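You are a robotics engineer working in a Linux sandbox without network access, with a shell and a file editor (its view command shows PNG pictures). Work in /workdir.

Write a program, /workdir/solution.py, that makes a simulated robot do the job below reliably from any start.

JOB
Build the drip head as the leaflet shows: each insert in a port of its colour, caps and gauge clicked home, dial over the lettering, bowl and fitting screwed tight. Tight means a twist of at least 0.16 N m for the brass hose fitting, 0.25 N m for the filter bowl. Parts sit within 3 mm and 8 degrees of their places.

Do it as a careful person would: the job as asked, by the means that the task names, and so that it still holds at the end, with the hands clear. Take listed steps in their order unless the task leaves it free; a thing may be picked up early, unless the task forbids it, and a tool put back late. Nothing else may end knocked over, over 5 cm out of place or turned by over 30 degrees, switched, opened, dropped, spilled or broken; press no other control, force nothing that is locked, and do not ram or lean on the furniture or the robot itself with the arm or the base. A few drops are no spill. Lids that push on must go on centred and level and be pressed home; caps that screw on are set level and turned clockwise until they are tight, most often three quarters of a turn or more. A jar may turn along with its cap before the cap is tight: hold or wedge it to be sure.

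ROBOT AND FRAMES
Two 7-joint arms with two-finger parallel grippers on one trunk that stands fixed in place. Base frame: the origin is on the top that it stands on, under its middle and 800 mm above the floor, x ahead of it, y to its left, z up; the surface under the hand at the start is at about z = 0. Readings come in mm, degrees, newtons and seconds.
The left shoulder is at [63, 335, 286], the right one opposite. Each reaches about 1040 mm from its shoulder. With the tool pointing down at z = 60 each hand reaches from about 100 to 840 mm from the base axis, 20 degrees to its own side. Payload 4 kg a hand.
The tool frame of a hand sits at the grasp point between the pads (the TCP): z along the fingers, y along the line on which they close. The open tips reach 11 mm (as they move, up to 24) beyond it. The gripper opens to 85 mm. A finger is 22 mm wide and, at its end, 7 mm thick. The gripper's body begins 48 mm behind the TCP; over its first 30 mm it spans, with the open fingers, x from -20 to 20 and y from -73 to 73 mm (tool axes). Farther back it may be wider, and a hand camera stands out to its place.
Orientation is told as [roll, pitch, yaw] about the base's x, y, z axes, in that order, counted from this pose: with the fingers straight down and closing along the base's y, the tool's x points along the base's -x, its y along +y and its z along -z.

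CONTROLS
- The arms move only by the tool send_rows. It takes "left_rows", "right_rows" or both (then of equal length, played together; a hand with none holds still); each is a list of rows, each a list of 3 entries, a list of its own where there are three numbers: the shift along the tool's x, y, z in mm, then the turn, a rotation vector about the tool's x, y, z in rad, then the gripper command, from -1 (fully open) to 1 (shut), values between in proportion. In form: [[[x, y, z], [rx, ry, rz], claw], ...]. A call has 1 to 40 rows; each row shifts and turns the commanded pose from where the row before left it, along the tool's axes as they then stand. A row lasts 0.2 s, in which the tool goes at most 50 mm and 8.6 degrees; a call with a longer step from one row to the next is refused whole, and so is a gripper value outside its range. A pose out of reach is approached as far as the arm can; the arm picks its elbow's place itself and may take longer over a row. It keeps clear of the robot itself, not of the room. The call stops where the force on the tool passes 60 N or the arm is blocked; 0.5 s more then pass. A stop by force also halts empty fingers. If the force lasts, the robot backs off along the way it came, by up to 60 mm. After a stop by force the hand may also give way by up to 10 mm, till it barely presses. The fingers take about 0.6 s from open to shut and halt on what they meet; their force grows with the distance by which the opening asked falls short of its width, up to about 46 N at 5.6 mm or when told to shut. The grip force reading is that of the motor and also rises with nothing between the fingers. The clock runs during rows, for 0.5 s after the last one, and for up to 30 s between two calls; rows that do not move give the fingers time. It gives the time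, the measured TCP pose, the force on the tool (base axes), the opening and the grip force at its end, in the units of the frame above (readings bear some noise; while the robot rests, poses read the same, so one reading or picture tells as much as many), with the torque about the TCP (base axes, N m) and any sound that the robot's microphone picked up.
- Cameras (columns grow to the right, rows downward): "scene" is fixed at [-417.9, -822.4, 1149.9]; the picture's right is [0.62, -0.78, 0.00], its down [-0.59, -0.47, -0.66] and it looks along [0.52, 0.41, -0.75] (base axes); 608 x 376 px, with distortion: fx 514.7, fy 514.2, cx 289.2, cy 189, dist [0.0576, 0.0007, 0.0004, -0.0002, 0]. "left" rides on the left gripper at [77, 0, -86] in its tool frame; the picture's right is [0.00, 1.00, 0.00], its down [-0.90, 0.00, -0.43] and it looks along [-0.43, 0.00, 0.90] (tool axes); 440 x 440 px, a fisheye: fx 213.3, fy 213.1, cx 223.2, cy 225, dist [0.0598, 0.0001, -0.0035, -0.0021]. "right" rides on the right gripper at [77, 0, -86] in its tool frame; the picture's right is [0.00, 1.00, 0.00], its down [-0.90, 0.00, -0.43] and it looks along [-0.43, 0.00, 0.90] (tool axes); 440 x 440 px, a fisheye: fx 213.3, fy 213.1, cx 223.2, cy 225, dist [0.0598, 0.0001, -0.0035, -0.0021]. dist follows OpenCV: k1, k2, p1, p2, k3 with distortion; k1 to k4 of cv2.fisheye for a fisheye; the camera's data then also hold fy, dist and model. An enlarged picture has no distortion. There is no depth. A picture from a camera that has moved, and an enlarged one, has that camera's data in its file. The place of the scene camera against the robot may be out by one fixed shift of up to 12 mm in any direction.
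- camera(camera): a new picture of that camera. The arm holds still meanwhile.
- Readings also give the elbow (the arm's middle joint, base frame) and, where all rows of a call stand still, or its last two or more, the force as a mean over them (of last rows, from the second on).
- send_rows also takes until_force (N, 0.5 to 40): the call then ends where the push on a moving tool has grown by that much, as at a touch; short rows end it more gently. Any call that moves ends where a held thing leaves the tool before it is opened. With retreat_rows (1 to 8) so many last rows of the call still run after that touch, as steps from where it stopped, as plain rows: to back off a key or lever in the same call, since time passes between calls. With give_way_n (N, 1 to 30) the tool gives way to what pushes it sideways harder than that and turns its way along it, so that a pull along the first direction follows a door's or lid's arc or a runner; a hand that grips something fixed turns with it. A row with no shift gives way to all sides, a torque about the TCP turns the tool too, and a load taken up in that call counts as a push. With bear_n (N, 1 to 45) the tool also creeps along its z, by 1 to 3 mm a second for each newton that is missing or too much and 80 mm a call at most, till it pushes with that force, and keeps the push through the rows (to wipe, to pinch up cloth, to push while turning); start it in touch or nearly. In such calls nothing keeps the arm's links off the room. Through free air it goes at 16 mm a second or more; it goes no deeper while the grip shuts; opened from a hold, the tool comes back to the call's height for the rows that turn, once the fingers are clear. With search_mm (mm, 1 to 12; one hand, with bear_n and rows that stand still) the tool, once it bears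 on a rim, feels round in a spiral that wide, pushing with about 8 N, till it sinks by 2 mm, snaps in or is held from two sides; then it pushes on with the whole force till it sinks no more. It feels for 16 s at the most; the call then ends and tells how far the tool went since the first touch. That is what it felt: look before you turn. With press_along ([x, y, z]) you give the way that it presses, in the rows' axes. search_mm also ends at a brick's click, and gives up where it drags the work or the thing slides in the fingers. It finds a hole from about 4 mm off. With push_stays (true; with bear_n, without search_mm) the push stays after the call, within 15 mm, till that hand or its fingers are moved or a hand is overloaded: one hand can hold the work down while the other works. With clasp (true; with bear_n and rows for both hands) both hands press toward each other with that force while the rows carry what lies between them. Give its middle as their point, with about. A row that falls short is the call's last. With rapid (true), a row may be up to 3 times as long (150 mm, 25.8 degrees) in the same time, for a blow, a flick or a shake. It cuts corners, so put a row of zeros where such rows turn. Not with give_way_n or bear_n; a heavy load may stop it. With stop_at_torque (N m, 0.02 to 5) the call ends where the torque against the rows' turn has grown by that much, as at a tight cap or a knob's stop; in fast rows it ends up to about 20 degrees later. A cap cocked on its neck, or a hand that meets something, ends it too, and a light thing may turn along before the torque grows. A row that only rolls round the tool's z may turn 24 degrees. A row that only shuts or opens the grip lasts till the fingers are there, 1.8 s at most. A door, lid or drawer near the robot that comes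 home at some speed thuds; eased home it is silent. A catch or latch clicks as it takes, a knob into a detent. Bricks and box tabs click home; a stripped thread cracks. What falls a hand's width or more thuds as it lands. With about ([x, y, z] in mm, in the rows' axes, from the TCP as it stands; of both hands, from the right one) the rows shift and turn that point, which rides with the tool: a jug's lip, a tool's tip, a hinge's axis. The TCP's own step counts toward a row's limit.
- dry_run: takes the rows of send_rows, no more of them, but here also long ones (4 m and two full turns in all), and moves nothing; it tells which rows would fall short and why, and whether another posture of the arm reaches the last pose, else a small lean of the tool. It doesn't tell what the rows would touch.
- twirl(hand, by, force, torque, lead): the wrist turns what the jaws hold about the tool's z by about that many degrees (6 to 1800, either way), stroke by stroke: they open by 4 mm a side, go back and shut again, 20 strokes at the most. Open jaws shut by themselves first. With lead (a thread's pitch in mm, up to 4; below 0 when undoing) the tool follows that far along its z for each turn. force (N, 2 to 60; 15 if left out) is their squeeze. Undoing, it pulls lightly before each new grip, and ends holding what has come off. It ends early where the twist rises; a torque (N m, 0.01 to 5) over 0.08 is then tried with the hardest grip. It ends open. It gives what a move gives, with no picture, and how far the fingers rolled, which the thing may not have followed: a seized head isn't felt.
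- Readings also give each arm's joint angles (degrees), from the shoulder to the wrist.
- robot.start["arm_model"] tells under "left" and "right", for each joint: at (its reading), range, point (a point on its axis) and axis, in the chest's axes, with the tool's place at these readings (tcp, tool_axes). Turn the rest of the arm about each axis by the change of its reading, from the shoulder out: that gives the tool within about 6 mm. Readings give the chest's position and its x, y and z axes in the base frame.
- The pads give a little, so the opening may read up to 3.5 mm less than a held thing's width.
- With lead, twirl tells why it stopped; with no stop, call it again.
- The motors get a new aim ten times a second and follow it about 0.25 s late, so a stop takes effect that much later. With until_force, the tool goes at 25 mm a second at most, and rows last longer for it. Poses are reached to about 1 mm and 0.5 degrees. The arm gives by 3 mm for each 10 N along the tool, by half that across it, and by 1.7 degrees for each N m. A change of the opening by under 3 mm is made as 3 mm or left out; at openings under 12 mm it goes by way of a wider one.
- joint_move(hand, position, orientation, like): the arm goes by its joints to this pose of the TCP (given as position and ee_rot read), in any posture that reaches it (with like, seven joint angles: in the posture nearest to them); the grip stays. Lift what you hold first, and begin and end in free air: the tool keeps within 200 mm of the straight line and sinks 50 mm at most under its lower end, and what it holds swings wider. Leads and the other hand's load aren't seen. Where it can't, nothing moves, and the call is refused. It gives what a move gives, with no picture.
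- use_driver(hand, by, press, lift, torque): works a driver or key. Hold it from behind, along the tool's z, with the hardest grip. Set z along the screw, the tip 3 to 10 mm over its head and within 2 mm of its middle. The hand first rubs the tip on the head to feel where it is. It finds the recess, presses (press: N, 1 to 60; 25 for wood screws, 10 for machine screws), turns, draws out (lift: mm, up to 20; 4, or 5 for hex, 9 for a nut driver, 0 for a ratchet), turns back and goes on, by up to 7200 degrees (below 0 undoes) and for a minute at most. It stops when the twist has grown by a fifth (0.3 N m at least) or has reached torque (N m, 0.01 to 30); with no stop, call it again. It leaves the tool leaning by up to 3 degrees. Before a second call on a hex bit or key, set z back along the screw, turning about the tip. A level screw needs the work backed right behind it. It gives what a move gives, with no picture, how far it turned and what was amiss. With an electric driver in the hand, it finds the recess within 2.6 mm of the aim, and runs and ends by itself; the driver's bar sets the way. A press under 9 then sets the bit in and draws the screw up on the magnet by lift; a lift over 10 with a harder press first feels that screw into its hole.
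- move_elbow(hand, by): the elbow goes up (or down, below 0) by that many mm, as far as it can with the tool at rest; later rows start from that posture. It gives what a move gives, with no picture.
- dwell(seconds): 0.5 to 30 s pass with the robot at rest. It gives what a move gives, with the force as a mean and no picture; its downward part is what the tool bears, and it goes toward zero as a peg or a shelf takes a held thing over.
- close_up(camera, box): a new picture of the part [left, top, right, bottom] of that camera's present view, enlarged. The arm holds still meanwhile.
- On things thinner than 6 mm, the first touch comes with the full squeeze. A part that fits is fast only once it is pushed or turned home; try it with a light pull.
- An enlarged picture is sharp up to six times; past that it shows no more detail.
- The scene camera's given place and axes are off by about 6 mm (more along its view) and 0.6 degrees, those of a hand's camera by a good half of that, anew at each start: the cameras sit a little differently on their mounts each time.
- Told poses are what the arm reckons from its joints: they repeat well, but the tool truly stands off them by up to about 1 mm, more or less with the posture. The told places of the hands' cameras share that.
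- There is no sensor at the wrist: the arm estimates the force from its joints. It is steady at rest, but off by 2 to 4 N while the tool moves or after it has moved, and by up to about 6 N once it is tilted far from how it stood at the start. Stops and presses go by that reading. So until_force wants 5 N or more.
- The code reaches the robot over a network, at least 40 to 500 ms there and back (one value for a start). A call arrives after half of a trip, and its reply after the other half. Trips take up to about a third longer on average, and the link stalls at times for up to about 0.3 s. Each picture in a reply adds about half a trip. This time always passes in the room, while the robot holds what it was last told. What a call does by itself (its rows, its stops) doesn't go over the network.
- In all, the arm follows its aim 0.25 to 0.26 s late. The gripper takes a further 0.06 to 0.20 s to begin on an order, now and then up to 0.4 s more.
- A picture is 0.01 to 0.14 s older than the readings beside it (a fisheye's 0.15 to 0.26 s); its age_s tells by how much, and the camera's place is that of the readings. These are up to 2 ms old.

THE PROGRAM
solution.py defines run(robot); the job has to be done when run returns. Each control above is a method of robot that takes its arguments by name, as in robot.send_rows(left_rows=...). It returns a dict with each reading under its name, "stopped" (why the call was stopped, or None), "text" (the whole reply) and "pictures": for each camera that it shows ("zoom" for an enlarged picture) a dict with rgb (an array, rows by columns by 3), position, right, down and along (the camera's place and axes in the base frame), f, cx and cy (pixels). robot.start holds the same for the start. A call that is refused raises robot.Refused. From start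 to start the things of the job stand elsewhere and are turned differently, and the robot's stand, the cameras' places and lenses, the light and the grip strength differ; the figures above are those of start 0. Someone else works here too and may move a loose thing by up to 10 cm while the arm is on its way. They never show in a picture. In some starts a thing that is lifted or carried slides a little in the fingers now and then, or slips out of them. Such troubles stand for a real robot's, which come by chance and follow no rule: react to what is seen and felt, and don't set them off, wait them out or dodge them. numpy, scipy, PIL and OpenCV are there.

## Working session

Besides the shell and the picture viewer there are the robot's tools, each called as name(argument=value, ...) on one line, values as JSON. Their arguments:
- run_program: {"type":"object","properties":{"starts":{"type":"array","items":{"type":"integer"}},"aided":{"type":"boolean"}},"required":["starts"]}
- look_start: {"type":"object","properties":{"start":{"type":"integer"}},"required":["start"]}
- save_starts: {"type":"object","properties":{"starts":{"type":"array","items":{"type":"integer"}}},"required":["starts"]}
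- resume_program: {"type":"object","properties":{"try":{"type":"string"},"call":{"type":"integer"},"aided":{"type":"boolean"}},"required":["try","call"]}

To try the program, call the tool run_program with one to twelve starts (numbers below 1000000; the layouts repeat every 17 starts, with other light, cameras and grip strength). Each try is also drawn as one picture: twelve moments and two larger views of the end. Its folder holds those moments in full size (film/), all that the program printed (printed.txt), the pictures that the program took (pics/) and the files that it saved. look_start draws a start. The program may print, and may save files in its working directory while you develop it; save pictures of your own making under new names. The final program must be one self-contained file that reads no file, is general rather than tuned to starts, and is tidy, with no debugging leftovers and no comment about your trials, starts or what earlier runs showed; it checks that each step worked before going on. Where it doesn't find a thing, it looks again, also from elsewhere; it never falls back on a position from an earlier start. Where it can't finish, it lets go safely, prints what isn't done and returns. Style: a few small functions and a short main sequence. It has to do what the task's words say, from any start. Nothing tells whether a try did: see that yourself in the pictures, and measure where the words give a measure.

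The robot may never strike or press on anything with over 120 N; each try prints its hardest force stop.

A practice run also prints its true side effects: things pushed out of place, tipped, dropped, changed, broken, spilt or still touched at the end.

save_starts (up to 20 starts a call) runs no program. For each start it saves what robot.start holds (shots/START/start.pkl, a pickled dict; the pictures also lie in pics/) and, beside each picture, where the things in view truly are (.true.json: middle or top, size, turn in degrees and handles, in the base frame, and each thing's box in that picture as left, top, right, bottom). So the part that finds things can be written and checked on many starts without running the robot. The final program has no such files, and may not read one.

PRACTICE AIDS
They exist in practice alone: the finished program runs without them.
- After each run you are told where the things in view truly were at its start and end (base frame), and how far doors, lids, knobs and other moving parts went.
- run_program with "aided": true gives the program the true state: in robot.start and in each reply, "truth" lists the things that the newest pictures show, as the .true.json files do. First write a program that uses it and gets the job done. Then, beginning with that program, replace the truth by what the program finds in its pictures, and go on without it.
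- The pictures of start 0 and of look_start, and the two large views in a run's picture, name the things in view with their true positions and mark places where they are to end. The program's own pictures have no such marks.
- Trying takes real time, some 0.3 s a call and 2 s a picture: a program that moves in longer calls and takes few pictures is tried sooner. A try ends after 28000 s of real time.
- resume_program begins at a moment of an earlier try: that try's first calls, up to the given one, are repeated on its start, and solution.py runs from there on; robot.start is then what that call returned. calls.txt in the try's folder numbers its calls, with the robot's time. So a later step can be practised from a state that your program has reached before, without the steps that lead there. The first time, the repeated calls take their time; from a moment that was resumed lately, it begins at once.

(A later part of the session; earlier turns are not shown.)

```bash
cd /workdir && cat src/10_base.py src/20_outline.py src/30_arm.py
```

```text
"""Builds the drip head of the leaflet with two arms and their hand cameras.

Lengths are in mm and angles in degrees. A pose is a 4x4 matrix in the base frame. A part's
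own frame has its origin in the middle of its foot and z along its axis.
"""
import itertools

import cv2
import numpy as np
from scipy import ndimage, optimize
from scipy.spatial.transform import Rotation

X, Y, Z = np.eye(3)


class Trouble(Exception):
    """A step did not work out."""


# ---------------------------------------------------------------- geometry

def unit(v):
    return v / np.maximum(np.linalg.norm(v, axis=-1, keepdims=True), 1e-9)


def pose(place=(0, 0, 0), axes=np.eye(3)):
    T = np.eye(4)
    T[:3, :3], T[:3, 3] = axes, place
    return T


def turn(axis, degrees=1.0):
    return pose(axes=Rotation.from_rotvec(np.multiply(axis, degrees), degrees=True).as_matrix())


def rotvec(T):
    return Rotation.from_matrix(T[:3, :3]).as_rotvec(degrees=True)


def raised(T, height):
    return pose(height * Z) @ T


def carry(T, points):
    """Points moved by one pose, or by each of a stack of poses."""
    return np.asarray(points, float) @ np.swapaxes(T[..., :3, :3], -1, -2) + T[..., None, :3, 3]


def angle(a, b):
    return np.degrees(np.arccos(np.clip(np.sum(unit(a) * unit(b), axis=-1), -1, 1)))


def swing(a, b):
    """The shortest turn that takes direction a to direction b."""
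    return turn(unit(np.cross(a, b)), angle(a, b))


def rod(start, end, radius):
    """A solid cylinder: its pose, half length and radius."""
    start, end = np.array(start, float), np.array(end, float)
    way = end - start
    return (pose((start + end) / 2) @ swing(Z, way if way[2] >= 0 else -way),
            np.array([radius, np.linalg.norm(way) / 2]))


def box(low, high):
    """A solid box: its pose and half sizes."""
    return pose(np.add(low, high) / 2), np.subtract(high, low) / 2


def placed(T, solids):
    return [(T @ frame, half) for frame, half in solids]


def distance(points, solids):
    """The signed distance from each point to the nearest of the solids."""
    flat = points.reshape(-1, 3).T
    nearest = np.full(flat.shape[1], 1e3)
    for frame, half in solids:
        local = frame[:3, :3].T @ flat - (frame[:3, 3] @ frame[:3, :3])[:, None]
        if len(half) == 2:
            local = np.array([np.sqrt(local[0] ** 2 + local[1] ** 2), local[2]])
        over = np.abs(local) - half[:, None]
        gaps = np.sqrt((np.maximum(over, 0) ** 2).sum(0)) + np.minimum(over.max(0), 0)
        nearest = np.minimum(nearest, gaps)
    return nearest.reshape(points.shape[:-1])


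def nearby(solids, points, margin):
    return [solid for solid in solids if distance(points, [solid]).min() < margin]


# ---------------------------------------------------------------- shapes and their outlines

def turned(profile, rings=(), frame=np.eye(4)):
    """A turned piece: its pose, its profile of (radius, z) from the foot up, and further rings."""
    return frame, profile, rings


def circle(radius, z, spacing):
    a = np.linspace(0, 2 * np.pi, max(int(2 * np.pi * radius / spacing), 4), endpoint=False)
    out = np.stack([np.cos(a), np.sin(a), 0 * a], -1)
    return np.array([radius * out + z * Z, np.cross(Z, out)])


def contour(profile, rings, eye, spacing):
    """Points and tangents on a turned piece's silhouette, sharp creases and further rings."""
    closed = np.array([(0, profile[0][1]), *profile, (0, profile[-1][1])])
    faces = unit(np.diff(closed, axis=0))[:, ::-1] * (1, -1)
    lines = [circle(r, z, spacing) for r, z in rings]
    for (r, z), below, above in zip(profile, faces, faces[1:]):
        ring = circle(r, z, spacing)
        sight = np.stack([ring[0, :, :2] @ eye[:2] / r - r, eye[2] - ring[0, :, 2]], -1)
        fronts = (sight @ below > 0).astype(int) + (sight @ above > 0)
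        lines.append(ring[:, (fronts == 1) | (fronts == 2) & (r > 9 and below @ above < 0.5)])
    for (r0, z0), (r1, z1) in zip(profile, profile[1:]):
        if z1 - z0 > 4:
            lean = (r0 + (r1 - r0) / (z1 - z0) * (eye[2] - z0)) / max(np.hypot(*eye[:2]), 1e-6)
            t = np.linspace(0.1, 0.9, int((z1 - z0) / spacing) + 2)[:, None]
            for side in (-1, 1) if abs(lean) < 1 else ():
                a = np.arctan2(eye[1], eye[0]) + side * np.arccos(lean)
                out = np.array([np.cos(a), np.sin(a), 0])
                start, end = r0 * out + z0 * Z, r1 * out + z1 * Z
                lines.append([start + t * (end - start), unit(end - start) + 0 * t])
    return np.concatenate(lines, axis=1)


def hidden(points, eye, solids, steps=np.geomspace(1, 300, 40)):
    """For each point, whether one of the solids lies between it and the eye."""
    way = eye - points
    steps = np.minimum(np.array(steps)[:, None], np.linalg.norm(way, axis=-1) - 30)
    rays = points + steps[..., None] * unit(way)
    if len(solids) > 8 and len(points):
        solids = nearby(solids, rays.mean(1), np.linalg.norm(points - points.mean(0), axis=1).max())
    return distance(rays, solids).min(0) < -0.2


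class Shape:
    """A thing made of turned pieces."""

    def __init__(self, *pieces):
        self.pieces = pieces
        self.solids = [(frame @ pose((z0 + z1) / 2 * Z), np.array([min(r0, r1), (z1 - z0) / 2]))
                       for frame, profile, _ in pieces
                       for (r0, z0), (r1, z1) in zip(profile, profile[1:]) if z1 > z0]

    def outline(self, eye, spacing):
        """The points and tangents of the edges that an eye sees; all in the shape's own frame."""
        lines = []
        for frame, profile, rings in self.pieces:
            points, tangents = contour(profile, rings, carry(np.linalg.inv(frame), [eye])[0], spacing)
            lines.append([carry(frame, points), tangents @ frame[:3, :3].T])
        lines = np.concatenate(lines, axis=1)
        return lines[:, ~hidden(lines[0], eye, self.solids, (1, 2, 4, 8, 14, 22, 32, 45))]
# ---------------------------------------------------------------- the robot

DOWN = turn(Y, 180)
SHOULDERS = {"left": np.array([60., 330., 286.]), "right": np.array([60., -330., 286.])}
UPPER_ARM, FOREARM, WRIST_TO_TCP = 421, 314, 310
FULL_OPENING, PAD_HALF_WIDTH = 85.0, 11.0
TRUNK = [rod((0, 0, 0), (0, 0, 100), 52), box((-85, -35, 85), (70, 35, 115)),
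         rod((-10, 0, 100), (-190, 0, 800), 32)]
TRUNK += [rod(s * (1, 1, 0), s + (0, 0, 50), 49) for s in SHOULDERS.values()]
TRUNK += [rod(s - (0, 0, 60), s + (0, 0, 50), 66) for s in SHOULDERS.values()]


def tip_reach(opening):
    """How far the finger tips stand out beyond the TCP."""
    return np.sqrt(57.15 ** 2 - (opening / 2 - 5.5) ** 2) - 33.15


def lattice(xs, ys, zs):
    return np.array(list(itertools.product(xs, ys, zs)), float)


def finger_points(opening):
    """Points on the two fingers, in the tool's frame."""
    inner, tip = opening / 2, tip_reach(opening)
    one = np.vstack([lattice(np.linspace(-11, 11, 5), (inner, inner + 7), [tip]),
                     lattice((-11, 0, 11), (inner, inner + 7), tip - np.array([9, 18, 28, 37])),
                     lattice((-8, 8), [inner + 13], tip - np.array([7, 17, 27, 37]))])
    return np.vstack([one, one * (1, -1, 1)])


def finger_solids(opening):
    """The fingers and their links as boxes that hide what is behind them."""
    inner, tip = opening / 2, tip_reach(opening)
    one = [box((-11.5, inner - 0.3, tip - 38), (11.5, inner + 8, tip + 0.5)),
           box((-9, inner, tip - 38), (9, inner + 14, tip - 5)),
           box((-18, inner - 2, tip - 100), (18, inner + 33, tip - 37))]
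    return one + placed(turn(Z, 180), one)


def body_points(opening):
    """Points on the rest of the hand, its camera and the wrist, in the tool's frame."""
    inner, tip = opening / 2, tip_reach(opening)
    knuckle, hinge = np.array([inner + 32, tip - 45]), np.array([62 + inner / 4, tip - 95])
    link = [(x, side * y, z) for y, z in np.linspace(knuckle, hinge, 5)
            for x in (-17, 0, 17) for side in (-1, 1)]
    ring = np.radians(np.arange(0, 360, 30))
    wrist = [(r * np.cos(a), r * np.sin(a), -z) for a in ring
             for r, z in ((38, 100), (38, 130), (39, 165), (39, 200), (42, 240), (55, 280), (58, 325))]
    return np.vstack([link, wrist,
                      lattice((-14, 14), (-inner - 16, -inner, inner, inner + 16), [tip - 42]),
                      lattice((-20, 20), (-28, -10, 10, 28), (-48, -65, -82)),
                      lattice([63], (-13, 0, 13), [-93]), lattice([85], (-13, 0, 13), [-83]),
                      lattice([98], (-13, 0, 13), [-106]),
                      lattice((-54, -32), (-16, 0, 16), (-83, -119)),
                      lattice((50, 77), (-45, -22, 0, 22, 45), (-130, -168))])


def strain(side, tools):
    """For each tool pose, how near the arm comes to its limits: 0 at ease, 1 at a limit."""
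    shoulder, along = SHOULDERS[side], tools[..., :3, 2]
    wrist = tools[..., :3, 3] - WRIST_TO_TCP * along
    span = np.linalg.norm(wrist - shoulder, axis=-1, keepdims=True)
    out = (wrist - shoulder) / span
    middle = (span ** 2 + UPPER_ARM ** 2 - FOREARM ** 2) / (2 * span)
    rise = np.sqrt(np.maximum(UPPER_ARM ** 2 - middle ** 2, 0))
    elbow = shoulder + middle * out + rise * unit(Z - out * out[..., 2:])
    behind = (shoulder[0] - wrist[..., 0]) / 60 - 0.5
    roll = angle(tools[..., :3, 1], np.cross(out, Z))
    return np.max([(300 - span[..., 0]) / 50, (span[..., 0] - 660) / 66, behind, (roll - 145) / 30,
                   (angle(wrist - elbow, along) - 85) / 27, 0 * behind], axis=0)


def tilt_and_yaw(tool):
    tilt = swing(-Z, tool[:3, 2])
    return rotvec(tilt), rotvec(tilt.T @ pose(axes=tool[:3, :3]) @ DOWN)[2]


def tool_pose(place, yaw=0.0, tilt=(0, 0, 0)):
    return pose(place) @ turn(tilt) @ turn(Z, yaw) @ DOWN


def camera_pose(picture):
    u, _, v = np.linalg.svd(np.column_stack([picture[axis] for axis in ("right", "down", "along")]))
    return pose(picture["position"], u @ v)


class Hand:
    """One arm: its commanded pose, its last readings and its camera's correction."""

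    def __init__(self, robot, side):
        self.robot, self.side = robot, side
        self.asked = FULL_OPENING
        self.mount = np.eye(4)
        self.load = np.zeros((0, 3))
        self.failures = []
        self.aim = np.eye(4)
        self.note(robot.start)
        self.lens = robot.start["pictures"][side]
        self.eye = np.linalg.inv(self.pose) @ camera_pose(self.lens)

    def note(self, reply, touching=False):
        """Takes in a reply; the aim follows the arm where the two have parted."""
        self.reply = reply
        angles = Rotation.from_euler("xyz", self.read("ee_rot"), degrees=True)
        self.pose = pose(self.read("position"), angles.as_matrix()) @ DOWN
        off = np.linalg.inv(self.aim) @ self.pose
        parted = np.linalg.norm(off[:3, 3]) > 2.0 or np.linalg.norm(rotvec(off)) > 1.2
        if reply["stopped"] or (parted and not touching):
            self.aim = self.pose
        return reply

    def read(self, name):
        return np.array(self.reply[f"{self.side}_{name}"], float)

    def rows(self, path, step, step_turn=8.0):
        rows, now = [], self.aim
        for goal in path:
            leg = np.linalg.inv(now) @ goal
            spin = rotvec(leg)
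            count = int(max(np.linalg.norm(leg[:3, 3]) / step, np.linalg.norm(spin) / step_turn)) + 1
            for k in range(count):
                shift = turn(spin, k / count)[:3, :3].T @ leg[:3, 3] / count
                rows.append([shift.tolist(), np.radians(spin / count).tolist(),
                             1 - 2 * self.asked / FULL_OPENING])
            now = goal
        return rows

    def send(self, path, step=40.0, touching=False, **options):
        """Moves through the poses; tells why the move stopped early, if it did."""
        rows, self.aim = self.rows(path, step), path[-1]
        for first in range(0, len(rows), 40):
            reply = self.robot.send_rows(**{f"{self.side}_rows": rows[first:first + 40]}, **options)
            if reply["stopped"]:
                break
        return self.note(reply, touching)["stopped"]

    def move(self, *path, step=40.0):
        """Moves through free air."""
        stopped = self.send(path + path[-1:], step)
        if stopped and "left the tool" in stopped and not len(self.load):
            stopped = self.send(path + path[-1:], step)
        if stopped:
            raise Trouble(f"the {self.side} arm was stopped: {stopped}")

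    def settle(self, goal):
        """Moves to a pose and makes up for what the arm lags behind its aim."""
        self.move(goal, step=15)
        for _ in range(2):
            miss = goal[:3, 3] - self.pose[:3, 3]
            if np.linalg.norm(miss[:2]) > 0.4:
                self.move(pose(miss) @ self.aim)

    def feel(self, shift, force=7):
        """Moves slowly until it touches something; tells whether it did."""
        stopped = self.send([pose(shift) @ self.aim] * 2, step=4, until_force=force)
        if stopped and "left the tool" in stopped and len(self.load):
            raise Trouble(f"the part slipped out of the {self.side} hand")
        return bool(stopped)

    def grip(self, opening):
        self.asked = float(np.clip(opening, 0, FULL_OPENING))
        self.send([self.aim], touching=True)
        return self.read("opening")

    def reaches(self, path):
        rows = self.rows(path, 4000, 170)
        return "fall short" not in self.robot.dry_run(**{f"{self.side}_rows": rows})["text"]

    def look(self, points):
        """An enlarged picture that takes in the points."""
        local = carry(np.linalg.inv(self.pose @ self.eye @ self.mount), points)
        bent = np.radians(angle(local, Z))[:, None]
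        bent *= 1 + self.lens["dist"][0] * bent ** 2
        pixels = self.lens["f"] * bent * unit(local[:, :2]) + (self.lens["cx"], self.lens["cy"])
        size = len(self.lens["rgb"])
        half = np.clip(np.ptp(pixels, axis=0).max() / 2, size / 12, size / 3)
        middle = np.clip((pixels.min(0) + pixels.max(0)) / 2, half, size - half)
        corners = np.concatenate([middle - half, middle + half]).round().astype(int)
        reply = self.robot.close_up(camera=self.side, box=corners.tolist())
        return View(reply["pictures"]["zoom"], self)

    def solids(self):
        """The arm as an obstacle to the other one."""
        tip, elbow = self.pose[:3, 3], self.read("elbow")
        wrist = tip - WRIST_TO_TCP * self.pose[:3, 2]
        return [rod(SHOULDERS[self.side], elbow, 55), rod(elbow, wrist, 55), rod(wrist, tip, 90)]

    def crossings(self, goal, height):
        """Ways to the goal at a height, round the shoulder; the least wound one first."""
        shoulder = SHOULDERS[self.side]
        ends = np.array([self.aim[:3, 3], goal[:3, 3]]) - shoulder
        radius, bearing = np.hypot(*ends.T[:2]), np.degrees(np.arctan2(ends[:, 1], ends[:, 0]))
        (tilt0, yaw0), (tilt1, yaw1) = tilt_and_yaw(self.aim), tilt_and_yaw(goal)
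        sense = 1 if self.side == "left" else -1
        wound = sense * self.read("joint angles")[[4, 6]].sum() + bearing[1] - bearing[0]
        spin = (yaw1 - yaw0 + 180) % 360 - 180
        for spin in sorted((spin, spin - 360, spin + 360), key=lambda s: abs(wound - s))[:2]:
            path = []
            for t in np.linspace(0, 1, 9):
                place = (1 - t) * ends[0] + t * ends[1]
                place[:2] *= max(1, min(*radius, 260) / np.hypot(*place[:2]))
                place += shoulder
                place[2] = max(place[2], height)
                path.append(tool_pose(place, yaw0 + t * spin, (1 - t) * tilt0 + t * tilt1))
            yield path + [goal]

    def clear_of(self, path, solids):
        stops = [self.aim] + path
        tools = np.array([pose((1 - t) * a[:3, 3] + t * b[:3, 3], b[:3, :3])
                          for a, b in zip(stops, path) for t in (0.25, 0.5, 0.75, 1)])
        points = np.vstack([finger_points(self.asked)[::4], body_points(self.asked), self.load])
        gaps = distance(carry(tools, points), solids).min(-1)
        return gaps[:4].min() > 0 and gaps[-4:].min() > 0 and gaps[4:-4].min() > 12

    def travel(self, goal, solids, then=()):
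        """Goes over the obstacles to a pose from which the poses `then` can be reached."""
        lowest = min(self.aim[2, 3], goal[2, 3])
        for height in sorted({max(lowest, h) for h in (0, 150, 200, 260, 340)}):
            for path in self.crossings(goal, height):
                if self.clear_of(path, solids) and self.reaches(path + list(then)):
                    self.move(*path)
                    return True
        return False
```

```bash
cd /workdir && cat src/40_sight.py src/50_world.py
```

```text
# ---------------------------------------------------------------- seeing

GREY, BLACK = "grey", "black"


def sample(image, pixels):
    flat = np.ascontiguousarray(pixels, np.float32).reshape(-1, pixels.shape[-2], 2)
    values = cv2.remap(image, flat, None, cv2.INTER_LINEAR, borderMode=cv2.BORDER_REPLICATE)
    return values.reshape(pixels.shape[:-1] + (-1,))


class View:
    """An enlarged picture of a hand's camera."""

    def __init__(self, picture, hand):
        self.hand, self.told = hand, camera_pose(picture)
        self.focal, self.centre = picture["f"], np.array([picture["cx"], picture["cy"]])
        self.size = np.array(picture["rgb"].shape[1::-1])
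        self.rgb = picture["rgb"].astype(np.float32)
        self.soft = cv2.GaussianBlur(self.rgb, (0, 0), 1.5)
        self.light = ndimage.maximum_filter(self.soft.max(-1), int(45 * self.scale(self.target(20)))) + 1
        self.tone = np.sqrt(self.rgb + 4)
        self.fingers = placed(hand.pose, finger_solids(hand.read("opening")))
        self.fields = {}

    @property
    def camera(self):
        return self.told @ self.hand.mount

    def rays(self, vectors):
        lens = np.array([[self.focal, 0, self.centre[0]], [0, self.focal, self.centre[1]], Z])
        return vectors @ (self.camera[:3, :3] @ lens.T)

    def pixels(self, points):
        rays = self.rays(points - self.camera[:3, 3])
        return rays[..., :2] / np.maximum(rays[..., 2:], 1)

    def shows(self, points, margin=0):
        pixels = self.pixels(points)
        return ((pixels > margin) & (pixels < self.size - 1 - margin)).all(-1)

    def target(self, height):
        """The point at that height in the middle of the picture."""
        ray = self.camera[:3, :3] @ [*((self.size / 2 - self.centre) / self.focal), 1]
        return self.camera[:3, 3] + ray * (height - self.camera[2, 3]) / ray[2]

    def scale(self, point):
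        """Pixels to the millimetre at that point."""
        return self.focal / max((point - self.camera[:3, 3]) @ self.camera[:3, 2], 1)

    def field(self, blur):
        """The direction of the edges as a doubled angle; its length is 1 on a clear edge."""
        blur = max(1, round(2 * blur) / 2)
        if blur not in self.fields:
            tone = cv2.GaussianBlur(self.tone, (0, 0), blur)
            dy, dx = np.multiply(np.gradient(tone, axis=(0, 1)), blur)
            doubled = np.stack([dx * dx - dy * dy, 2 * dx * dy], -1).sum(2)
            energy = (dx * dx + dy * dy).sum(2)
            energy = np.maximum(energy, 0.35 * cv2.GaussianBlur(energy, (0, 0), 1.5 * blur))
            self.fields[blur] = np.float32(doubled / (energy[..., None] + 0.01))
        return self.fields[blur]

    def tint(self, points, colour):
        """How like a colour the picture is at the points, from 0 to 1."""
        pixels = self.pixels(points)
        rgb = sample(self.soft, pixels)
        saturation = np.ptp(rgb, axis=-1) / (rgb.max(-1) + 12)
        if colour in (GREY, BLACK):
            dark = np.clip((0.9 - rgb.max(-1) / sample(self.light, pixels)[..., 0]) / 0.2, 0, 1)
            return np.clip((0.3 - saturation) / 0.12, 0, 1) * (dark if colour == BLACK else 1)
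        hue = cv2.cvtColor(rgb.reshape(1, -1, 3), cv2.COLOR_RGB2HSV)[0, :, 0].reshape(saturation.shape)
        off = np.abs((hue - colour[0] + 180) % 360 - 180)
        return np.clip((26 - off) / 12, 0, 1) * np.clip(2 * saturation / colour[1] - 1, 0, 1)

    def trace(self, shape, T, spacing, screens=None):
        """A shape's outline in this view: points in space and their normals in the picture."""
        inverse = np.linalg.inv(T)
        points, tangents = shape.outline(carry(inverse, [self.camera[:3, 3]])[0], spacing)
        points, tangents = carry(T, points), tangents @ T[:3, :3].T
        if screens is not None:
            seen = self.shows(points, 3) & ~hidden(points, self.camera[:3, 3], self.fingers + screens)
            points, tangents = points[seen], tangents[seen]
        along = unit(self.pixels(points + 0.1 * tangents) - self.pixels(points))
        return points, along[:, ::-1] * (1, -1)

    def agreement(self, points, normals, blur, shifts=np.zeros((1, 3))):
        """How well edges in the picture follow an outline under each of the shifts."""
        if len(points) < 10:
            return np.zeros(len(shifts))
        nx, ny = normals.T
        doubled = np.stack([nx * nx - ny * ny, 2 * nx * ny], -1)
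        doubled = np.float32(doubled - doubled.mean(0)).ravel()
        u, v, w = (np.float32(self.rays(points - self.camera[:3, 3])).T[:, None]
                   + np.float32(self.rays(shifts)).T[..., None])
        found = cv2.remap(self.field(blur * self.scale(points[0])), u / w, v / w, cv2.INTER_LINEAR)
        return found.reshape(len(shifts), -1) @ doubled / max(doubled @ doubled, 0.7 * len(points))

    def edges(self, pixels, normals, reach):
        """How far along its normal each pixel is from the likeliest edge, and how sure that is."""
        steps = np.arange(-reach - 1.5, reach + 1.6, 0.5)
        tone = sample(cv2.GaussianBlur(self.tone, (0, 0), 1.0),
                      pixels[:, None] + steps[:, None] * normals[:, None])
        slope = np.linalg.norm(tone[:, 2:] - tone[:, :-2], axis=-1)
        before, here, after, steps = slope[:, :-2], slope[:, 1:-1], slope[:, 2:], steps[2:-2]
        peaks = here * (here >= np.maximum(before, after))
        best = np.arange(len(pixels)), (np.sqrt(peaks) * np.exp(-(steps / reach) ** 2)).argmax(1)
        bend = np.maximum(2 * here[best] - before[best] - after[best], 1e-6)
        offsets = steps[best[1]] + 0.25 * np.clip((after[best] - before[best]) / bend, -1, 1)
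        return offsets, np.clip((peaks[best] - 0.05) / 0.2, 0, 1)


def nudge(frame, change):
    """A small shift and turn, told in the axes of `frame`."""
    return frame @ pose(change[:3]) @ turn(change[3:]) @ np.linalg.inv(frame)


def refine(shape, T, views, frame, spread, screens=(), reaches=(3, 2, 1.2, 0.8, 0.6)):
    """Fits a pose to the edges; `spread` is how far it may shift and turn in `frame`."""
    change, prior = np.zeros(6), 1 / np.square(spread)
    for reach in reaches:
        now = nudge(frame, change)
        slopes, gaps, weights = [np.zeros((0, 6))], [[]], [[]]
        for view in views:
            points, normals = view.trace(shape, now @ T, 1.5, list(screens))
            if len(points) > 5:
                pixels, scale = view.pixels(points), view.scale(points[0])
                offsets, sure = view.edges(pixels, normals, max(reach * scale, 2))
                steps = np.array([nudge(frame, change + 0.01 * e) for e in np.eye(6)])
                moved = view.pixels(carry(steps @ np.linalg.inv(now), points)) - pixels
                slopes.append((moved * normals).sum(-1).T / 0.01 / scale)
                gaps.append(offsets / scale)
                weights.append(sure * min(scale / 3, 1) ** 2)
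        slopes, gaps, weights = map(np.concatenate, (slopes, gaps, weights))
        step = np.zeros(6)
        for _ in range(6):
            trust = 4 * weights / (1 + ((gaps - slopes @ step) / (0.35 * reach)) ** 2)
            step = np.linalg.solve(slopes.T * trust @ slopes + np.diag(prior),
                                   slopes.T @ (trust * gaps) - prior * change)
        change += step
    return nudge(frame, change) @ T


def match(shape, T, view, screens=()):
    """How well a view bears out a pose: near 1 at best, near 0 if there is nothing."""
    return view.agreement(*view.trace(shape, T, 1.5, list(screens)), 0.4)[0]


def sweep(shape, T, shifts, view, blur, screens=None):
    """The agreement of a view with a pose under each of many small shifts."""
    return view.agreement(*view.trace(shape, T, 2.5 * blur, screens), blur, shifts)


def patch(reach, step):
    line = np.arange(-reach, reach + step / 2, step)
    return lattice(line, line, [0])


# ---------------------------------------------------------------- the kit and the bench

HUES = {"red": 2, "green": 127, "blue": 221}


class Kind:
    """A sort of part. `middle` is the height of its body's middle; a colour is hue, saturation."""

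    def __init__(self, name, count, colour, middle, *pieces):
        self.name, self.count, self.colour, self.middle = name, count, colour, middle
        self.shape = Shape(*pieces)
        self.radius = max(r for r, _ in pieces[0][1])
        self.step = 1 + self.radius / 7
        self.height = max(carry(frame, [z * Z + r * X for r, z in profile])[:, 2].max()
                          for frame, profile, _ in pieces)
        self.marks = lattice((-0.4 * self.radius, 0.4 * self.radius), (-0.4 * self.radius, 0.4 * self.radius),
                             middle + np.array([-0.4, 0.4]) * min(middle, self.height - middle))
        frame, profile, _ = pieces[0]
        body = [z for r, z in profile if r > 0.85 * self.radius]
        self.bars = [(frame @ pose((body[0] + body[-1]) / 2 * Z), (body[-1] - body[0]) / 2, 2 * self.radius)]
        self.ends = [np.eye(4)]
        if len(pieces) == 1 and profile[0][0] == profile[-1][0]:
            self.ends.append(pose(self.height * Z) @ turn(Y, 180))
        if len(pieces) == 1:
            self.bars.append((pose(self.height / 2 * Z) @ turn(Y, 90) @ turn(Z, 90), max(profile[-1][0], 3), self.height))

    def standing(self, heading=0.0):
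        return turn(Z, heading)

    def lying(self, heading):
        """On its side with its middle over the origin and its top toward the heading."""
        lift = 10 if self is GAUGE else self.radius
        return turn(Z, heading + 180) @ pose(lift * Z) @ turn(Y, -90) @ pose(-self.middle * Z)

    def rests(self):
        """The ways in which it can be at rest, as far as its outline tells them apart."""
        standing = np.arange(0, 180, 10) if self is GAUGE else [0]
        lying = np.arange(0, 360 if self in (CAP, FITTING, BOWL, GAUGE) else 180, 15)
        groups = [[self.standing(h) for h in standing], [self.lying(h) for h in lying]]
        return groups[:1] if self is SEAL else groups


SEAL = Kind("seal", 1, (17, 0.45), 3, turned([(27, 0), (27, 6)], [(20.3, 6)]))
SEAL.marks = np.array([turn(Z, a)[:3, 0] * 23.6 + 6 * Z for a in range(0, 360, 45)])
STRAINER = Kind("strainer", 1, GREY, 14, turned([(6.8, 0), (8, 1.2), (8, 26.8), (6.8, 28)]))
SCREEN = Kind("screen", 1, GREY, 25, turned([(13.45, 0), (13.45, 50)], [(10, 0), (10, 50)]))
FITTING = Kind("fitting", 1, (43, 0.5), 16, turned(
    [(16.7, 0), (16.7, 32), (8, 32), (8, 41.8), (6.3, 44), (8, 46.7), (8, 56.3), (6.8, 58)]))
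BOWL = Kind("bowl", 1, (183, 0.25), 37, turned([(26.65, 0), (25.8, 71), (23.3, 75.5)], [(21.5, 0)]))
INSERTS = {name: Kind(f"{name} insert", 2, (hue, 0.22), 14,
                      turned([(6.1, 0), (7, 0.9), (7, 27.1), (6.1, 28)]))
           for name, hue in HUES.items()}
CAP = Kind("cap", 6, BLACK, 16.5, turned(
    [(14, 0), (14, 30.9), (12, 33), (2.4, 33), (2.4, 39.6), (3.3, 39.6), (2, 47)]))
GAUGE = Kind("gauge", 1, GREY, 49,
             turned([(22, -10), (22, 10)], frame=pose(49 * Z) @ turn(Y, -90)),
             turned([(5, 0), (5, 15), (7, 15), (7, 27)]))
KINDS = [SEAL, STRAINER, SCREEN, FITTING, BOWL, *INSERTS.values(), CAP, GAUGE]

# The manifold's frame has its origin on the table under the gauge's socket and y toward the inlet.
DECK = 49.0
PORTS = lattice((-25, 25), (-147.5, -97.5, -47.5), [0])
SOCKET, BOSS, INLET = lattice([0], (0, 76.3, 146.3), [0])
PORT = [(10.6, DECK), (10.6, 63.2)], [(8.15, 63.2), (14.5, DECK), (18.6, DECK)]
MANIFOLD = Shape(
    *[turned(*PORT, pose(port)) for port in PORTS],
    turned([(9.9, DECK), (9.9, 65.4)], [(6.1, 65.4)], pose(SOCKET)),
    turned([(19.5, DECK), (19.5, 65.7), (18, 67.6), (8.85, 67.6), (8.85, 84.4)], (), pose(BOSS)),
    turned([(11.5, DECK), (11.5, 63.5)], [(9.3, 63.5)], pose(INLET)))

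# What parts can rest on, and what stands about, in the manifold's frame.
TABLE = box((-520, -590, -100), (700, 1200, 0))
BOARD = box((-112.5, -351, 0), (107.5, 356, 13))
BLOCK = box((-48, -173, 0), (48, 173, DECK))
RAILS = box((-15, 273, 0), (15, 336, 21))
FLOORS = [TABLE, BOARD, BLOCK, RAILS]
HOLDER = rod((64.5, 226, 0), (64.5, 226, 30), 15)
SPRAYER = placed(pose((-30, -421, 0)) @ turn(Z, 17), [
    rod((0, -18, 0), (0, -18, 120), 25), rod((0, 18, 0), (0, 18, 120), 25),
    box((-16, -62, 120), (16, 20, 160)), box((-16, -62, 155), (16, 42, 218))])
LEANING = [(pose((x, 0, 0)) @ turn(Y, 27) @ frame, half) for x, (frame, half) in (
    (120, box((0, -325, -10), (150, 110, 310))),
    (104, box((0, 130, -10), (200, 400, 420))),
    (86, box((0, 352, -10), (100, 520, 220))))]
WATERING_CAN = [rod((325, -378, 30), (135, -401, 265), 22), box((300, -470, 0), (600, -300, 300)),
                rod((160, -398, 230), (300, -385, 260), 15)]
TOOLS = [rod((22, 578, 0), (22, 578, 60), 46), box((-102, 497, 0), (-68, 600, 35)), box((-130, 570, 0), (-40, 790, 45))]
SCENERY = SPRAYER + LEANING + WATERING_CAN + TOOLS


def ground(points, floors):
    """The points, put down on the highest of the floors beneath them."""
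    points = np.array(points, float) * (1, 1, 0)
    for frame, half in floors:
        top = frame[2, 3] + half[2]
        over = distance(points * (1, 1, 0) + (top - 0.01) * Z, [(frame, half)]) < 0
        points[over, 2] = np.maximum(points[over, 2], top)
    return points
```

```bash
cd /workdir && cat src/55_find.py src/60_bench.py
```

```text
def scan(shape, rests, spots, views, screens, blur):
    """For each spot, the best agreement of the views with any of the rests there, and which."""
    sums, counts = np.zeros((len(rests), len(spots))), np.zeros(len(spots))
    cells = spots[:, :2] // 110 @ (1, 100)
    for cell in np.unique(cells):
        inside = np.flatnonzero(cells == cell)
        middle = spots[inside].mean(0)
        for view in views:
            seen = inside[view.shows(spots[inside] + 25 * Z, 10)]
            seen = seen[~hidden(spots[seen] + 25 * Z, view.camera[:3, 3], screens, range(0, 300, 20))]
            if len(seen):
                counts[seen] += 1
                sums[:, seen] += [sweep(shape, pose(middle) @ rest, spots[seen] - middle, view, blur)
                                  for rest in rests]
    return sums.max(0) / (counts + 0.3), sums.argmax(0)


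def peaks(spots, scores, count, apart):
    """The indices of the best spots that lie apart from one another."""
    scores, found = scores.copy(), []
    while len(found) < count and scores.max(initial=0) > 0:
        found.append(scores.argmax())
        scores[np.linalg.norm(spots[:, :2] - spots[found[-1], :2], axis=1) < apart] = 0
    return found


def find_manifold(views):
    """The pose under which all nine round features of the manifold lie on round edges."""
    xs, ys = np.arange(100, 500, 2.5), np.arange(-850, 600, 2.5)
    spots = lattice(xs, ys, [0])
    scores = scan(Shape(turned(*PORT)), [np.eye(4)], spots, views, [], 1.4)[0]
    guesses = np.array([pose(spots[i]) @ turn(Z, heading) @ pose(-port) for port in PORTS
                        for i in peaks(spots, scores, 4, 25) for heading in range(360)])
    cells = (carry(guesses, [*PORTS, SOCKET, BOSS, INLET]) - spots[0])[..., :2] / 2.5
    means = ndimage.map_coordinates(scores.reshape(len(xs), -1), cells.T, order=1).mean(0)
    return guesses[means.argmax()] if means.max() > 0.4 else None


def shifted(shape, tries, views, shifts, screens=()):
    """The best of some poses, each under all of the shifts."""
    scores = np.array([sum(sweep(shape, T, shifts, view, 0.8, list(screens)) for view in views)
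                       for T in tries])
    which, where = np.unravel_index(scores.argmax(), scores.shape)
    return pose(shifts[where]) @ tries[which]


def fit_mount(hand, views, manifold):
    """Corrects a camera's mount so that its views agree about the manifold's pose."""
    def adopt(guess):
        hand.mount = nudge(np.eye(4), guess[:6])
        return manifold @ pose((*guess[6:8], 0)) @ turn(Z, guess[8])

    def misses(guess):
        T = adopt(guess)
        gaps = [(view.pixels(carry(T, points)) - pixels).ravel() / scale for view, points, pixels, scale in seen]
        return np.concatenate(gaps + [guess[:6] / (5, 5, 5, 0.4, 0.4, 0.4)])

    guess = np.zeros(9)
    for reach, slack in ((12, 4), (2, 1), (0, 0.5)):
        T, seen = adopt(guess), []
        for view in views:
            frame = pose(view.target(58))
            tries = [nudge(frame, a * np.eye(6)[5]) @ T for a in (-slack / 3, 0, slack / 3)]
            fit = refine(MANIFOLD, shifted(MANIFOLD, tries, [view], patch(reach, 1)), [view], frame,
                         slack * np.array([1, 1, 1, 0.2, 0.2, 0.4]))
            if match(MANIFOLD, fit, view) > 0.35:
                points = view.trace(MANIFOLD, fit, 15, [])[0]
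                seen.append((view, carry(np.linalg.inv(fit), points), view.pixels(points),
                             view.scale(frame[:3, 3])))
        if len(seen) < 4:
            raise Trouble(f"the {hand.side} camera does not make out the manifold")
        guess = optimize.least_squares(misses, guess, loss="soft_l1", f_scale=0.3).x
    return adopt(guess)


class Part:
    """A part, where it is, and how sure that is."""

    def __init__(self, kind, T, score=1.0):
        self.kind, self.pose, self.score = kind, T, score
        self.moves = 0

    @property
    def centre(self):
        return carry(self.pose, [self.kind.middle * Z])[0]

    @property
    def stands(self):
        return self.pose[2, 2] > 0.8

    @property
    def solids(self):
        return placed(self.pose, self.kind.shape.solids)

    def corners(self, margin):
        """The corners of a box round it."""
        side = self.kind.radius + margin
        return carry(self.pose, lattice((-side, side), (-side, side), (0, self.kind.height)))

    def overlaps(self, other):
        return min(distance(carry(a.pose, a.kind.marks), b.solids).min()
                   for a, b in ((self, other), (other, self))) < 0.5


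def likeness(kind, T, views, screens):
    """How well the views bear out a part at that pose, in outline and colour."""
    scores, weights = [0], [0.1]
    for view in views:
        points, normals = view.trace(kind.shape, T, 1.5, screens)
        if len(points) > 20:
            colour = view.tint(carry(T, kind.marks), kind.colour).mean()
            scores.append(view.agreement(points, normals, 0.4, patch(0.5, 0.5)).max() * min(1, 0.2 + 1.3 * colour))
            weights.append(len(points) / len(view.trace(kind.shape, T, 1.5)[0]))
    return np.average(scores, weights=weights)


def fit_resting(kind, T, views, screens, reach, turns):
    """A part near that pose, fitted as one that rests on something level."""
    frame = pose(carry(T, [kind.middle * Z])[0])
    is_round = T[2, 2] > 0.8 and kind is not GAUGE
    tries = [T] if is_round else [nudge(frame, a * np.eye(6)[5]) @ T for a in turns]
    T = shifted(kind.shape, tries, views, patch(reach, 1), screens)
    frame = pose(carry(T, [kind.middle * Z])[0])
    lean = 0.02 if T[2, 2] > 0.8 else 1.0
    T = refine(kind.shape, T, views, frame, (3, 3, 0.2, lean, lean, 5), screens, (2, 1.2, 0.8, 0.6))
    return Part(kind, dial_forward(T, views) if kind is GAUGE else T, likeness(kind, T, views, screens))


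def tinted(kind, spots, views):
    """How far each spot shows the kind's colour, on average over the views."""
    marks = kind.marks if kind is SEAL else lattice([0], [0], (8, 16, 24))
    sums, counts = np.zeros(len(spots)), np.full(len(spots), 0.01)
    for view in views:
        seen = view.shows(spots + 15 * Z)
        if seen.any():
            sums[seen] += view.tint(spots[seen, None] + marks, kind.colour).mean(1)
            counts[seen] += 1
    return sums / counts


def candidates(kind, rests, spots, views, screens):
    """The likeliest places of a kind of part among the spots, each fitted to the views."""
    tint = tinted(kind, spots, views) if kind.colour != GREY else np.ones(len(spots))
    spots, tint, found = spots[tint > 0.2], tint[tint > 0.2], []
    scores, which = scan(kind.shape, rests, spots, views, screens, kind.step / 2)
    for i in peaks(spots, scores * np.minimum(0.2 + tint, 1), 2 * kind.count + 3, kind.radius + 4):
        near = [view for view in views if view.shows(spots[i] + 25 * Z)]
        about = nearby(screens, np.concatenate([np.linspace(spots[i], v.camera[:3, 3], 12) for v in near]), 70)
        turns = (-10, 0, 10) if len(rests) < 20 else (-10, 0, 10, 170, 180, 190)
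        found.append(fit_resting(kind, pose(spots[i]) @ rests[which[i]], near, about, 5, turns))
    return found


def fit_held(kind, T, view, screens):
    """A part near that pose, fitted as one that may have slid or tipped between the pads."""
    tool = view.hand.pose
    shifts = lattice(np.arange(-2, 2.1), [0], np.arange(-4, 14.1)) @ tool[:3, :3].T
    tries = [nudge(tool, a * np.eye(6)[4]) @ T for a in (0, -8, 8)]
    slid = shifted(kind.shape, tries, [view], shifts, screens)
    fits = [refine(kind.shape, start, [view], tool, (0.3, 0.2, 2, 0.3, 1, 0.3), screens) for start in (T, slid)]
    scores = [likeness(kind, fit, [view], screens) for fit in fits]
    best = int(scores[1] > scores[0] + 0.08)
    return Part(kind, fits[best], scores[best])


def dial_forward(T, views):
    """The gauge's pose, turned round if its dial, bright within a dark rim, shows on the other side."""
    evidence = 0
    for view in views:
        facing = T[:3, 0] @ unit(view.camera[:3, 3] - carry(T, [49 * Z])[0])
        face = T @ pose(49 * Z) @ turn(Y, np.copysign(90, facing))
        rings = [carry(face, circle(r, 10, r / 8)[0]) for r in (13, 21.2)]
        if abs(facing) > 0.25 and view.shows(rings[1]).all():
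            inner, rim = (sample(view.rgb, view.pixels(ring)).mean(-1) for ring in rings)
            evidence += facing * np.clip(np.median(inner / (rim + 1)) - 1.25, -0.25, 0.25)
    return T @ turn(Z, 180 * (evidence > 0.02))


def port_colours(manifold, views):
    """The colour of each port; there are two of each."""
    names = 2 * list(HUES)
    tints = np.zeros((len(PORTS), len(names)))
    for view in views:
        for row, port in zip(tints, PORTS):
            ring = carry(manifold, port + circle(16.5, DECK, 5)[0])
            if view.shows(ring).all():
                row += [view.tint(ring, INSERTS[name].colour).mean() for name in names]
    return [names[k] for k in optimize.linear_sum_assignment(-tints)[1]]


# ---------------------------------------------------------------- what the robot knows

class Bench:
    """The two hands and what is known about the things in front of them."""

    def __init__(self, robot):
        self.hands = [Hand(robot, "left"), Hand(robot, "right")]
        self.scenery = TRUNK + [box((100, -900, -100), (900, 900, 240)), box((450, -900, 0), (900, 900, 300))]
        self.floors, self.loose, self.fitted, self.doubted = [], [], [], []
        self.manifold = self.origin = None
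        self.surveys = 0

    def obstacles(self, but=None):
        """Everything but the floors. The poses of fitted parts are told in the manifold's frame."""
        built = MANIFOLD.solids + [BLOCK] + [solid for part in self.fitted for solid in part.solids]
        return (self.scenery + ([] if self.manifold is None else placed(self.manifold, built))
                + [solid for part in self.loose if part is not but for solid in part.solids])

    def screens(self, but=None):
        """What can hide a part from a camera."""
        return [solid for solid in self.obstacles(but) if solid is not self.scenery[-1]]

    def other(self, hand):
        return self.hands[hand is self.hands[0]]

    def travel(self, hand, goal, then=(), but=None):
        """Takes a hand to a pose, once the other one is out of the way."""
        self.park(self.other(hand))
        return hand.travel(goal, self.obstacles(but) + self.floors + self.other(hand).solids(), then)

    def park(self, hand):
        side = 1 if hand.side == "left" else -1
        rest = tool_pose((230, 620 * side, 340), -90 * side)
        if np.linalg.norm(hand.aim[:3, 3] - rest[:3, 3]) > 30 and not hand.travel(rest, self.obstacles()):
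            raise Trouble(f"the {hand.side} arm finds no way to its resting place")

    def photograph(self, ys):
        """Views of the bench from high up, two from each of these places along it."""
        views = []
        for k, y in sorted(enumerate(ys), key=lambda stop: (stop[1] > 0, abs(stop[1]))):
            hand, side = (self.hands[0], 1) if y > 0 else (self.hands[1], -1)
            if self.travel(hand, tool_pose((250 + 70 * (k % 2), y - 77 * side, 330), -90 * side)):
                views += [hand.look(lattice(xs, (y - 120, y + 120), [20])) for xs in ((60, 300), (260, 500))]
        return views

    def surround(self, hand, spot, stations):
        """Views of a spot; a station is a yaw, a height and the reach of the view in x and y."""
        out, views = unit((spot - SHOULDERS[hand.side]) * (1, 1, 0)), []
        places = [spot + back * out for back in sorted(range(-200, 200, 10), key=abs)]
        for yaw, height, x, y in stations:
            yaw += np.degrees(np.arctan2(out[1], out[0])) + 180
            tools = np.array([tool_pose(place + height * Z, yaw) for place in places])
            if self.travel(hand, tools[np.argmin(np.maximum(strain(hand.side, tools), 0.3))]):
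                views.append(hand.look(spot + lattice((-x, x), (-y, y), [40])))
        return views

    def find_manifold(self):
        for hand in self.hands:
            hand.move(raised(hand.aim, 360 - hand.aim[2, 3]))
        views = []
        for ys in ((0, -200, -400), (100, 300, 500, -100, -300, -500, -700)):
            views += self.photograph(ys)
            found = find_manifold(views)
            if found is not None:
                return self.lay_out(found)
        raise Trouble("the manifold is nowhere to be seen")

    def lay_out(self, manifold):
        self.manifold = self.origin = manifold
        self.scenery = TRUNK + placed(manifold, SCENERY + [HOLDER])
        self.floors = placed(manifold, FLOORS)

    def calibrate(self, hand):
        """Looks at the manifold from all round, near and far, to correct the camera's mount."""
        line = carry(self.manifold, lattice([0], np.arange(-60, 160, 10), [0]))
        spot = line[np.argmin(np.maximum(np.linalg.norm(line - SHOULDERS[hand.side], axis=1), 690))]
        stations = [(yaw, 150, 45, 95) for yaw in (135, 45, -45, -135)] + [(yaw, 310, 45, 140) for yaw in (-60, 60)]
        return fit_mount(hand, self.surround(hand, spot, stations), self.manifold)

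    def refit(self, view, place, screens):
        """Corrects the manifold's pose by a view of a place on it."""
        frame = self.manifold @ pose(place + DECK * Z)
        screens = screens + placed(self.manifold, [solid for part in self.fitted for solid in part.solids])
        start = shifted(MANIFOLD, [self.manifold], [view], patch(5, 1), screens)
        fit = refine(MANIFOLD, start, [view], frame, (2, 2, 0.02, 0.01, 0.01, 0.3), screens, (1.5, 1, 0.6))
        if match(MANIFOLD, fit, view, screens) < 0.3:
            raise Trouble("the manifold is not where it was")
        self.manifold = fit

    def missing(self, kind):
        return kind.count - sum(part.kind is kind for part in self.loose + self.fitted)

    def spots(self, kind, standing, middle, reach):
        """The places at which a part of that kind could be at rest."""
        if kind is GAUGE and standing:
            spots = ground(carry(self.origin @ HOLDER[0], patch(4, 2)), self.floors)
        else:
            grid = lattice(np.arange(-240, 220, kind.step), np.arange(-580, 580, kind.step), [0])
            spots = ground(carry(self.origin, grid), self.floors)
            spots = spots[distance(spots + 8 * Z, self.obstacles()) > 4]
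        return spots[np.linalg.norm((spots - middle)[:, :2], axis=1) < reach]

    def detect(self, views, middle, reach, least):
        """Looks in the views for the parts whose places are not known, the plainest kinds first."""
        for group in ([SEAL, BOWL, FITTING, *INSERTS.values()], [CAP, GAUGE, SCREEN], [STRAINER]):
            found, screens = [], self.screens()
            for kind in filter(self.missing, group):
                for lying, rests in enumerate(kind.rests()):
                    for part in candidates(kind, rests, self.spots(kind, not lying, middle, reach), views, screens):
                        part.score *= 0.75 if lying and kind in (SCREEN, STRAINER) else 1
                        part.score *= 0.9 ** self.doubts(part)
                        found.append(part)
            for part in sorted(found, key=lambda p: -p.score):
                if part.score > least and self.missing(part.kind) and not any(map(part.overlaps, self.loose)):
                    self.loose.append(part)

    def survey(self):
        """Finds all loose parts anew, from other places than the time before."""
        for hand in self.hands:
            hand.grip(FULL_OPENING)
        views = self.photograph(self.origin[1, 3] + np.arange(-450, 451, 100) + (0, 50, -25, 25)[self.surveys % 4])
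        self.surveys += 1
        self.loose = []
        self.detect(views, self.origin[:3, 3], 520 + 40 * self.surveys, 0.25)
        return views

    def search(self, place):
        """Looks round a place for the parts whose places are not known."""
        hand = self.hands[int(place[1] < 0)]
        hand.grip(FULL_OPENING)
        views = self.surround(hand, place * (1, 1, 0), [(yaw, 280, 115, 115) for yaw in (135, 45, -45, -135)])
        self.detect(views, place, 150, 0.42)

    def choose(self, kind):
        """The loose part of a kind to go on with: one already moved, or else the freest."""
        for _ in range(3):
            parts = [part for part in self.loose if part.kind is kind]
            if parts:
                return max(parts, key=lambda part: 100 * (part.moves > 0) + 50 * part.score - 30 * self.doubts(part)
                           + min(distance(part.centre, self.obstacles(part)), 50))
            self.survey()
        raise Trouble(f"no loose {kind.name} is to be seen")

    def doubts(self, part):
        return sum(other.kind is part.kind and other.overlaps(part) for other in self.doubted)
```

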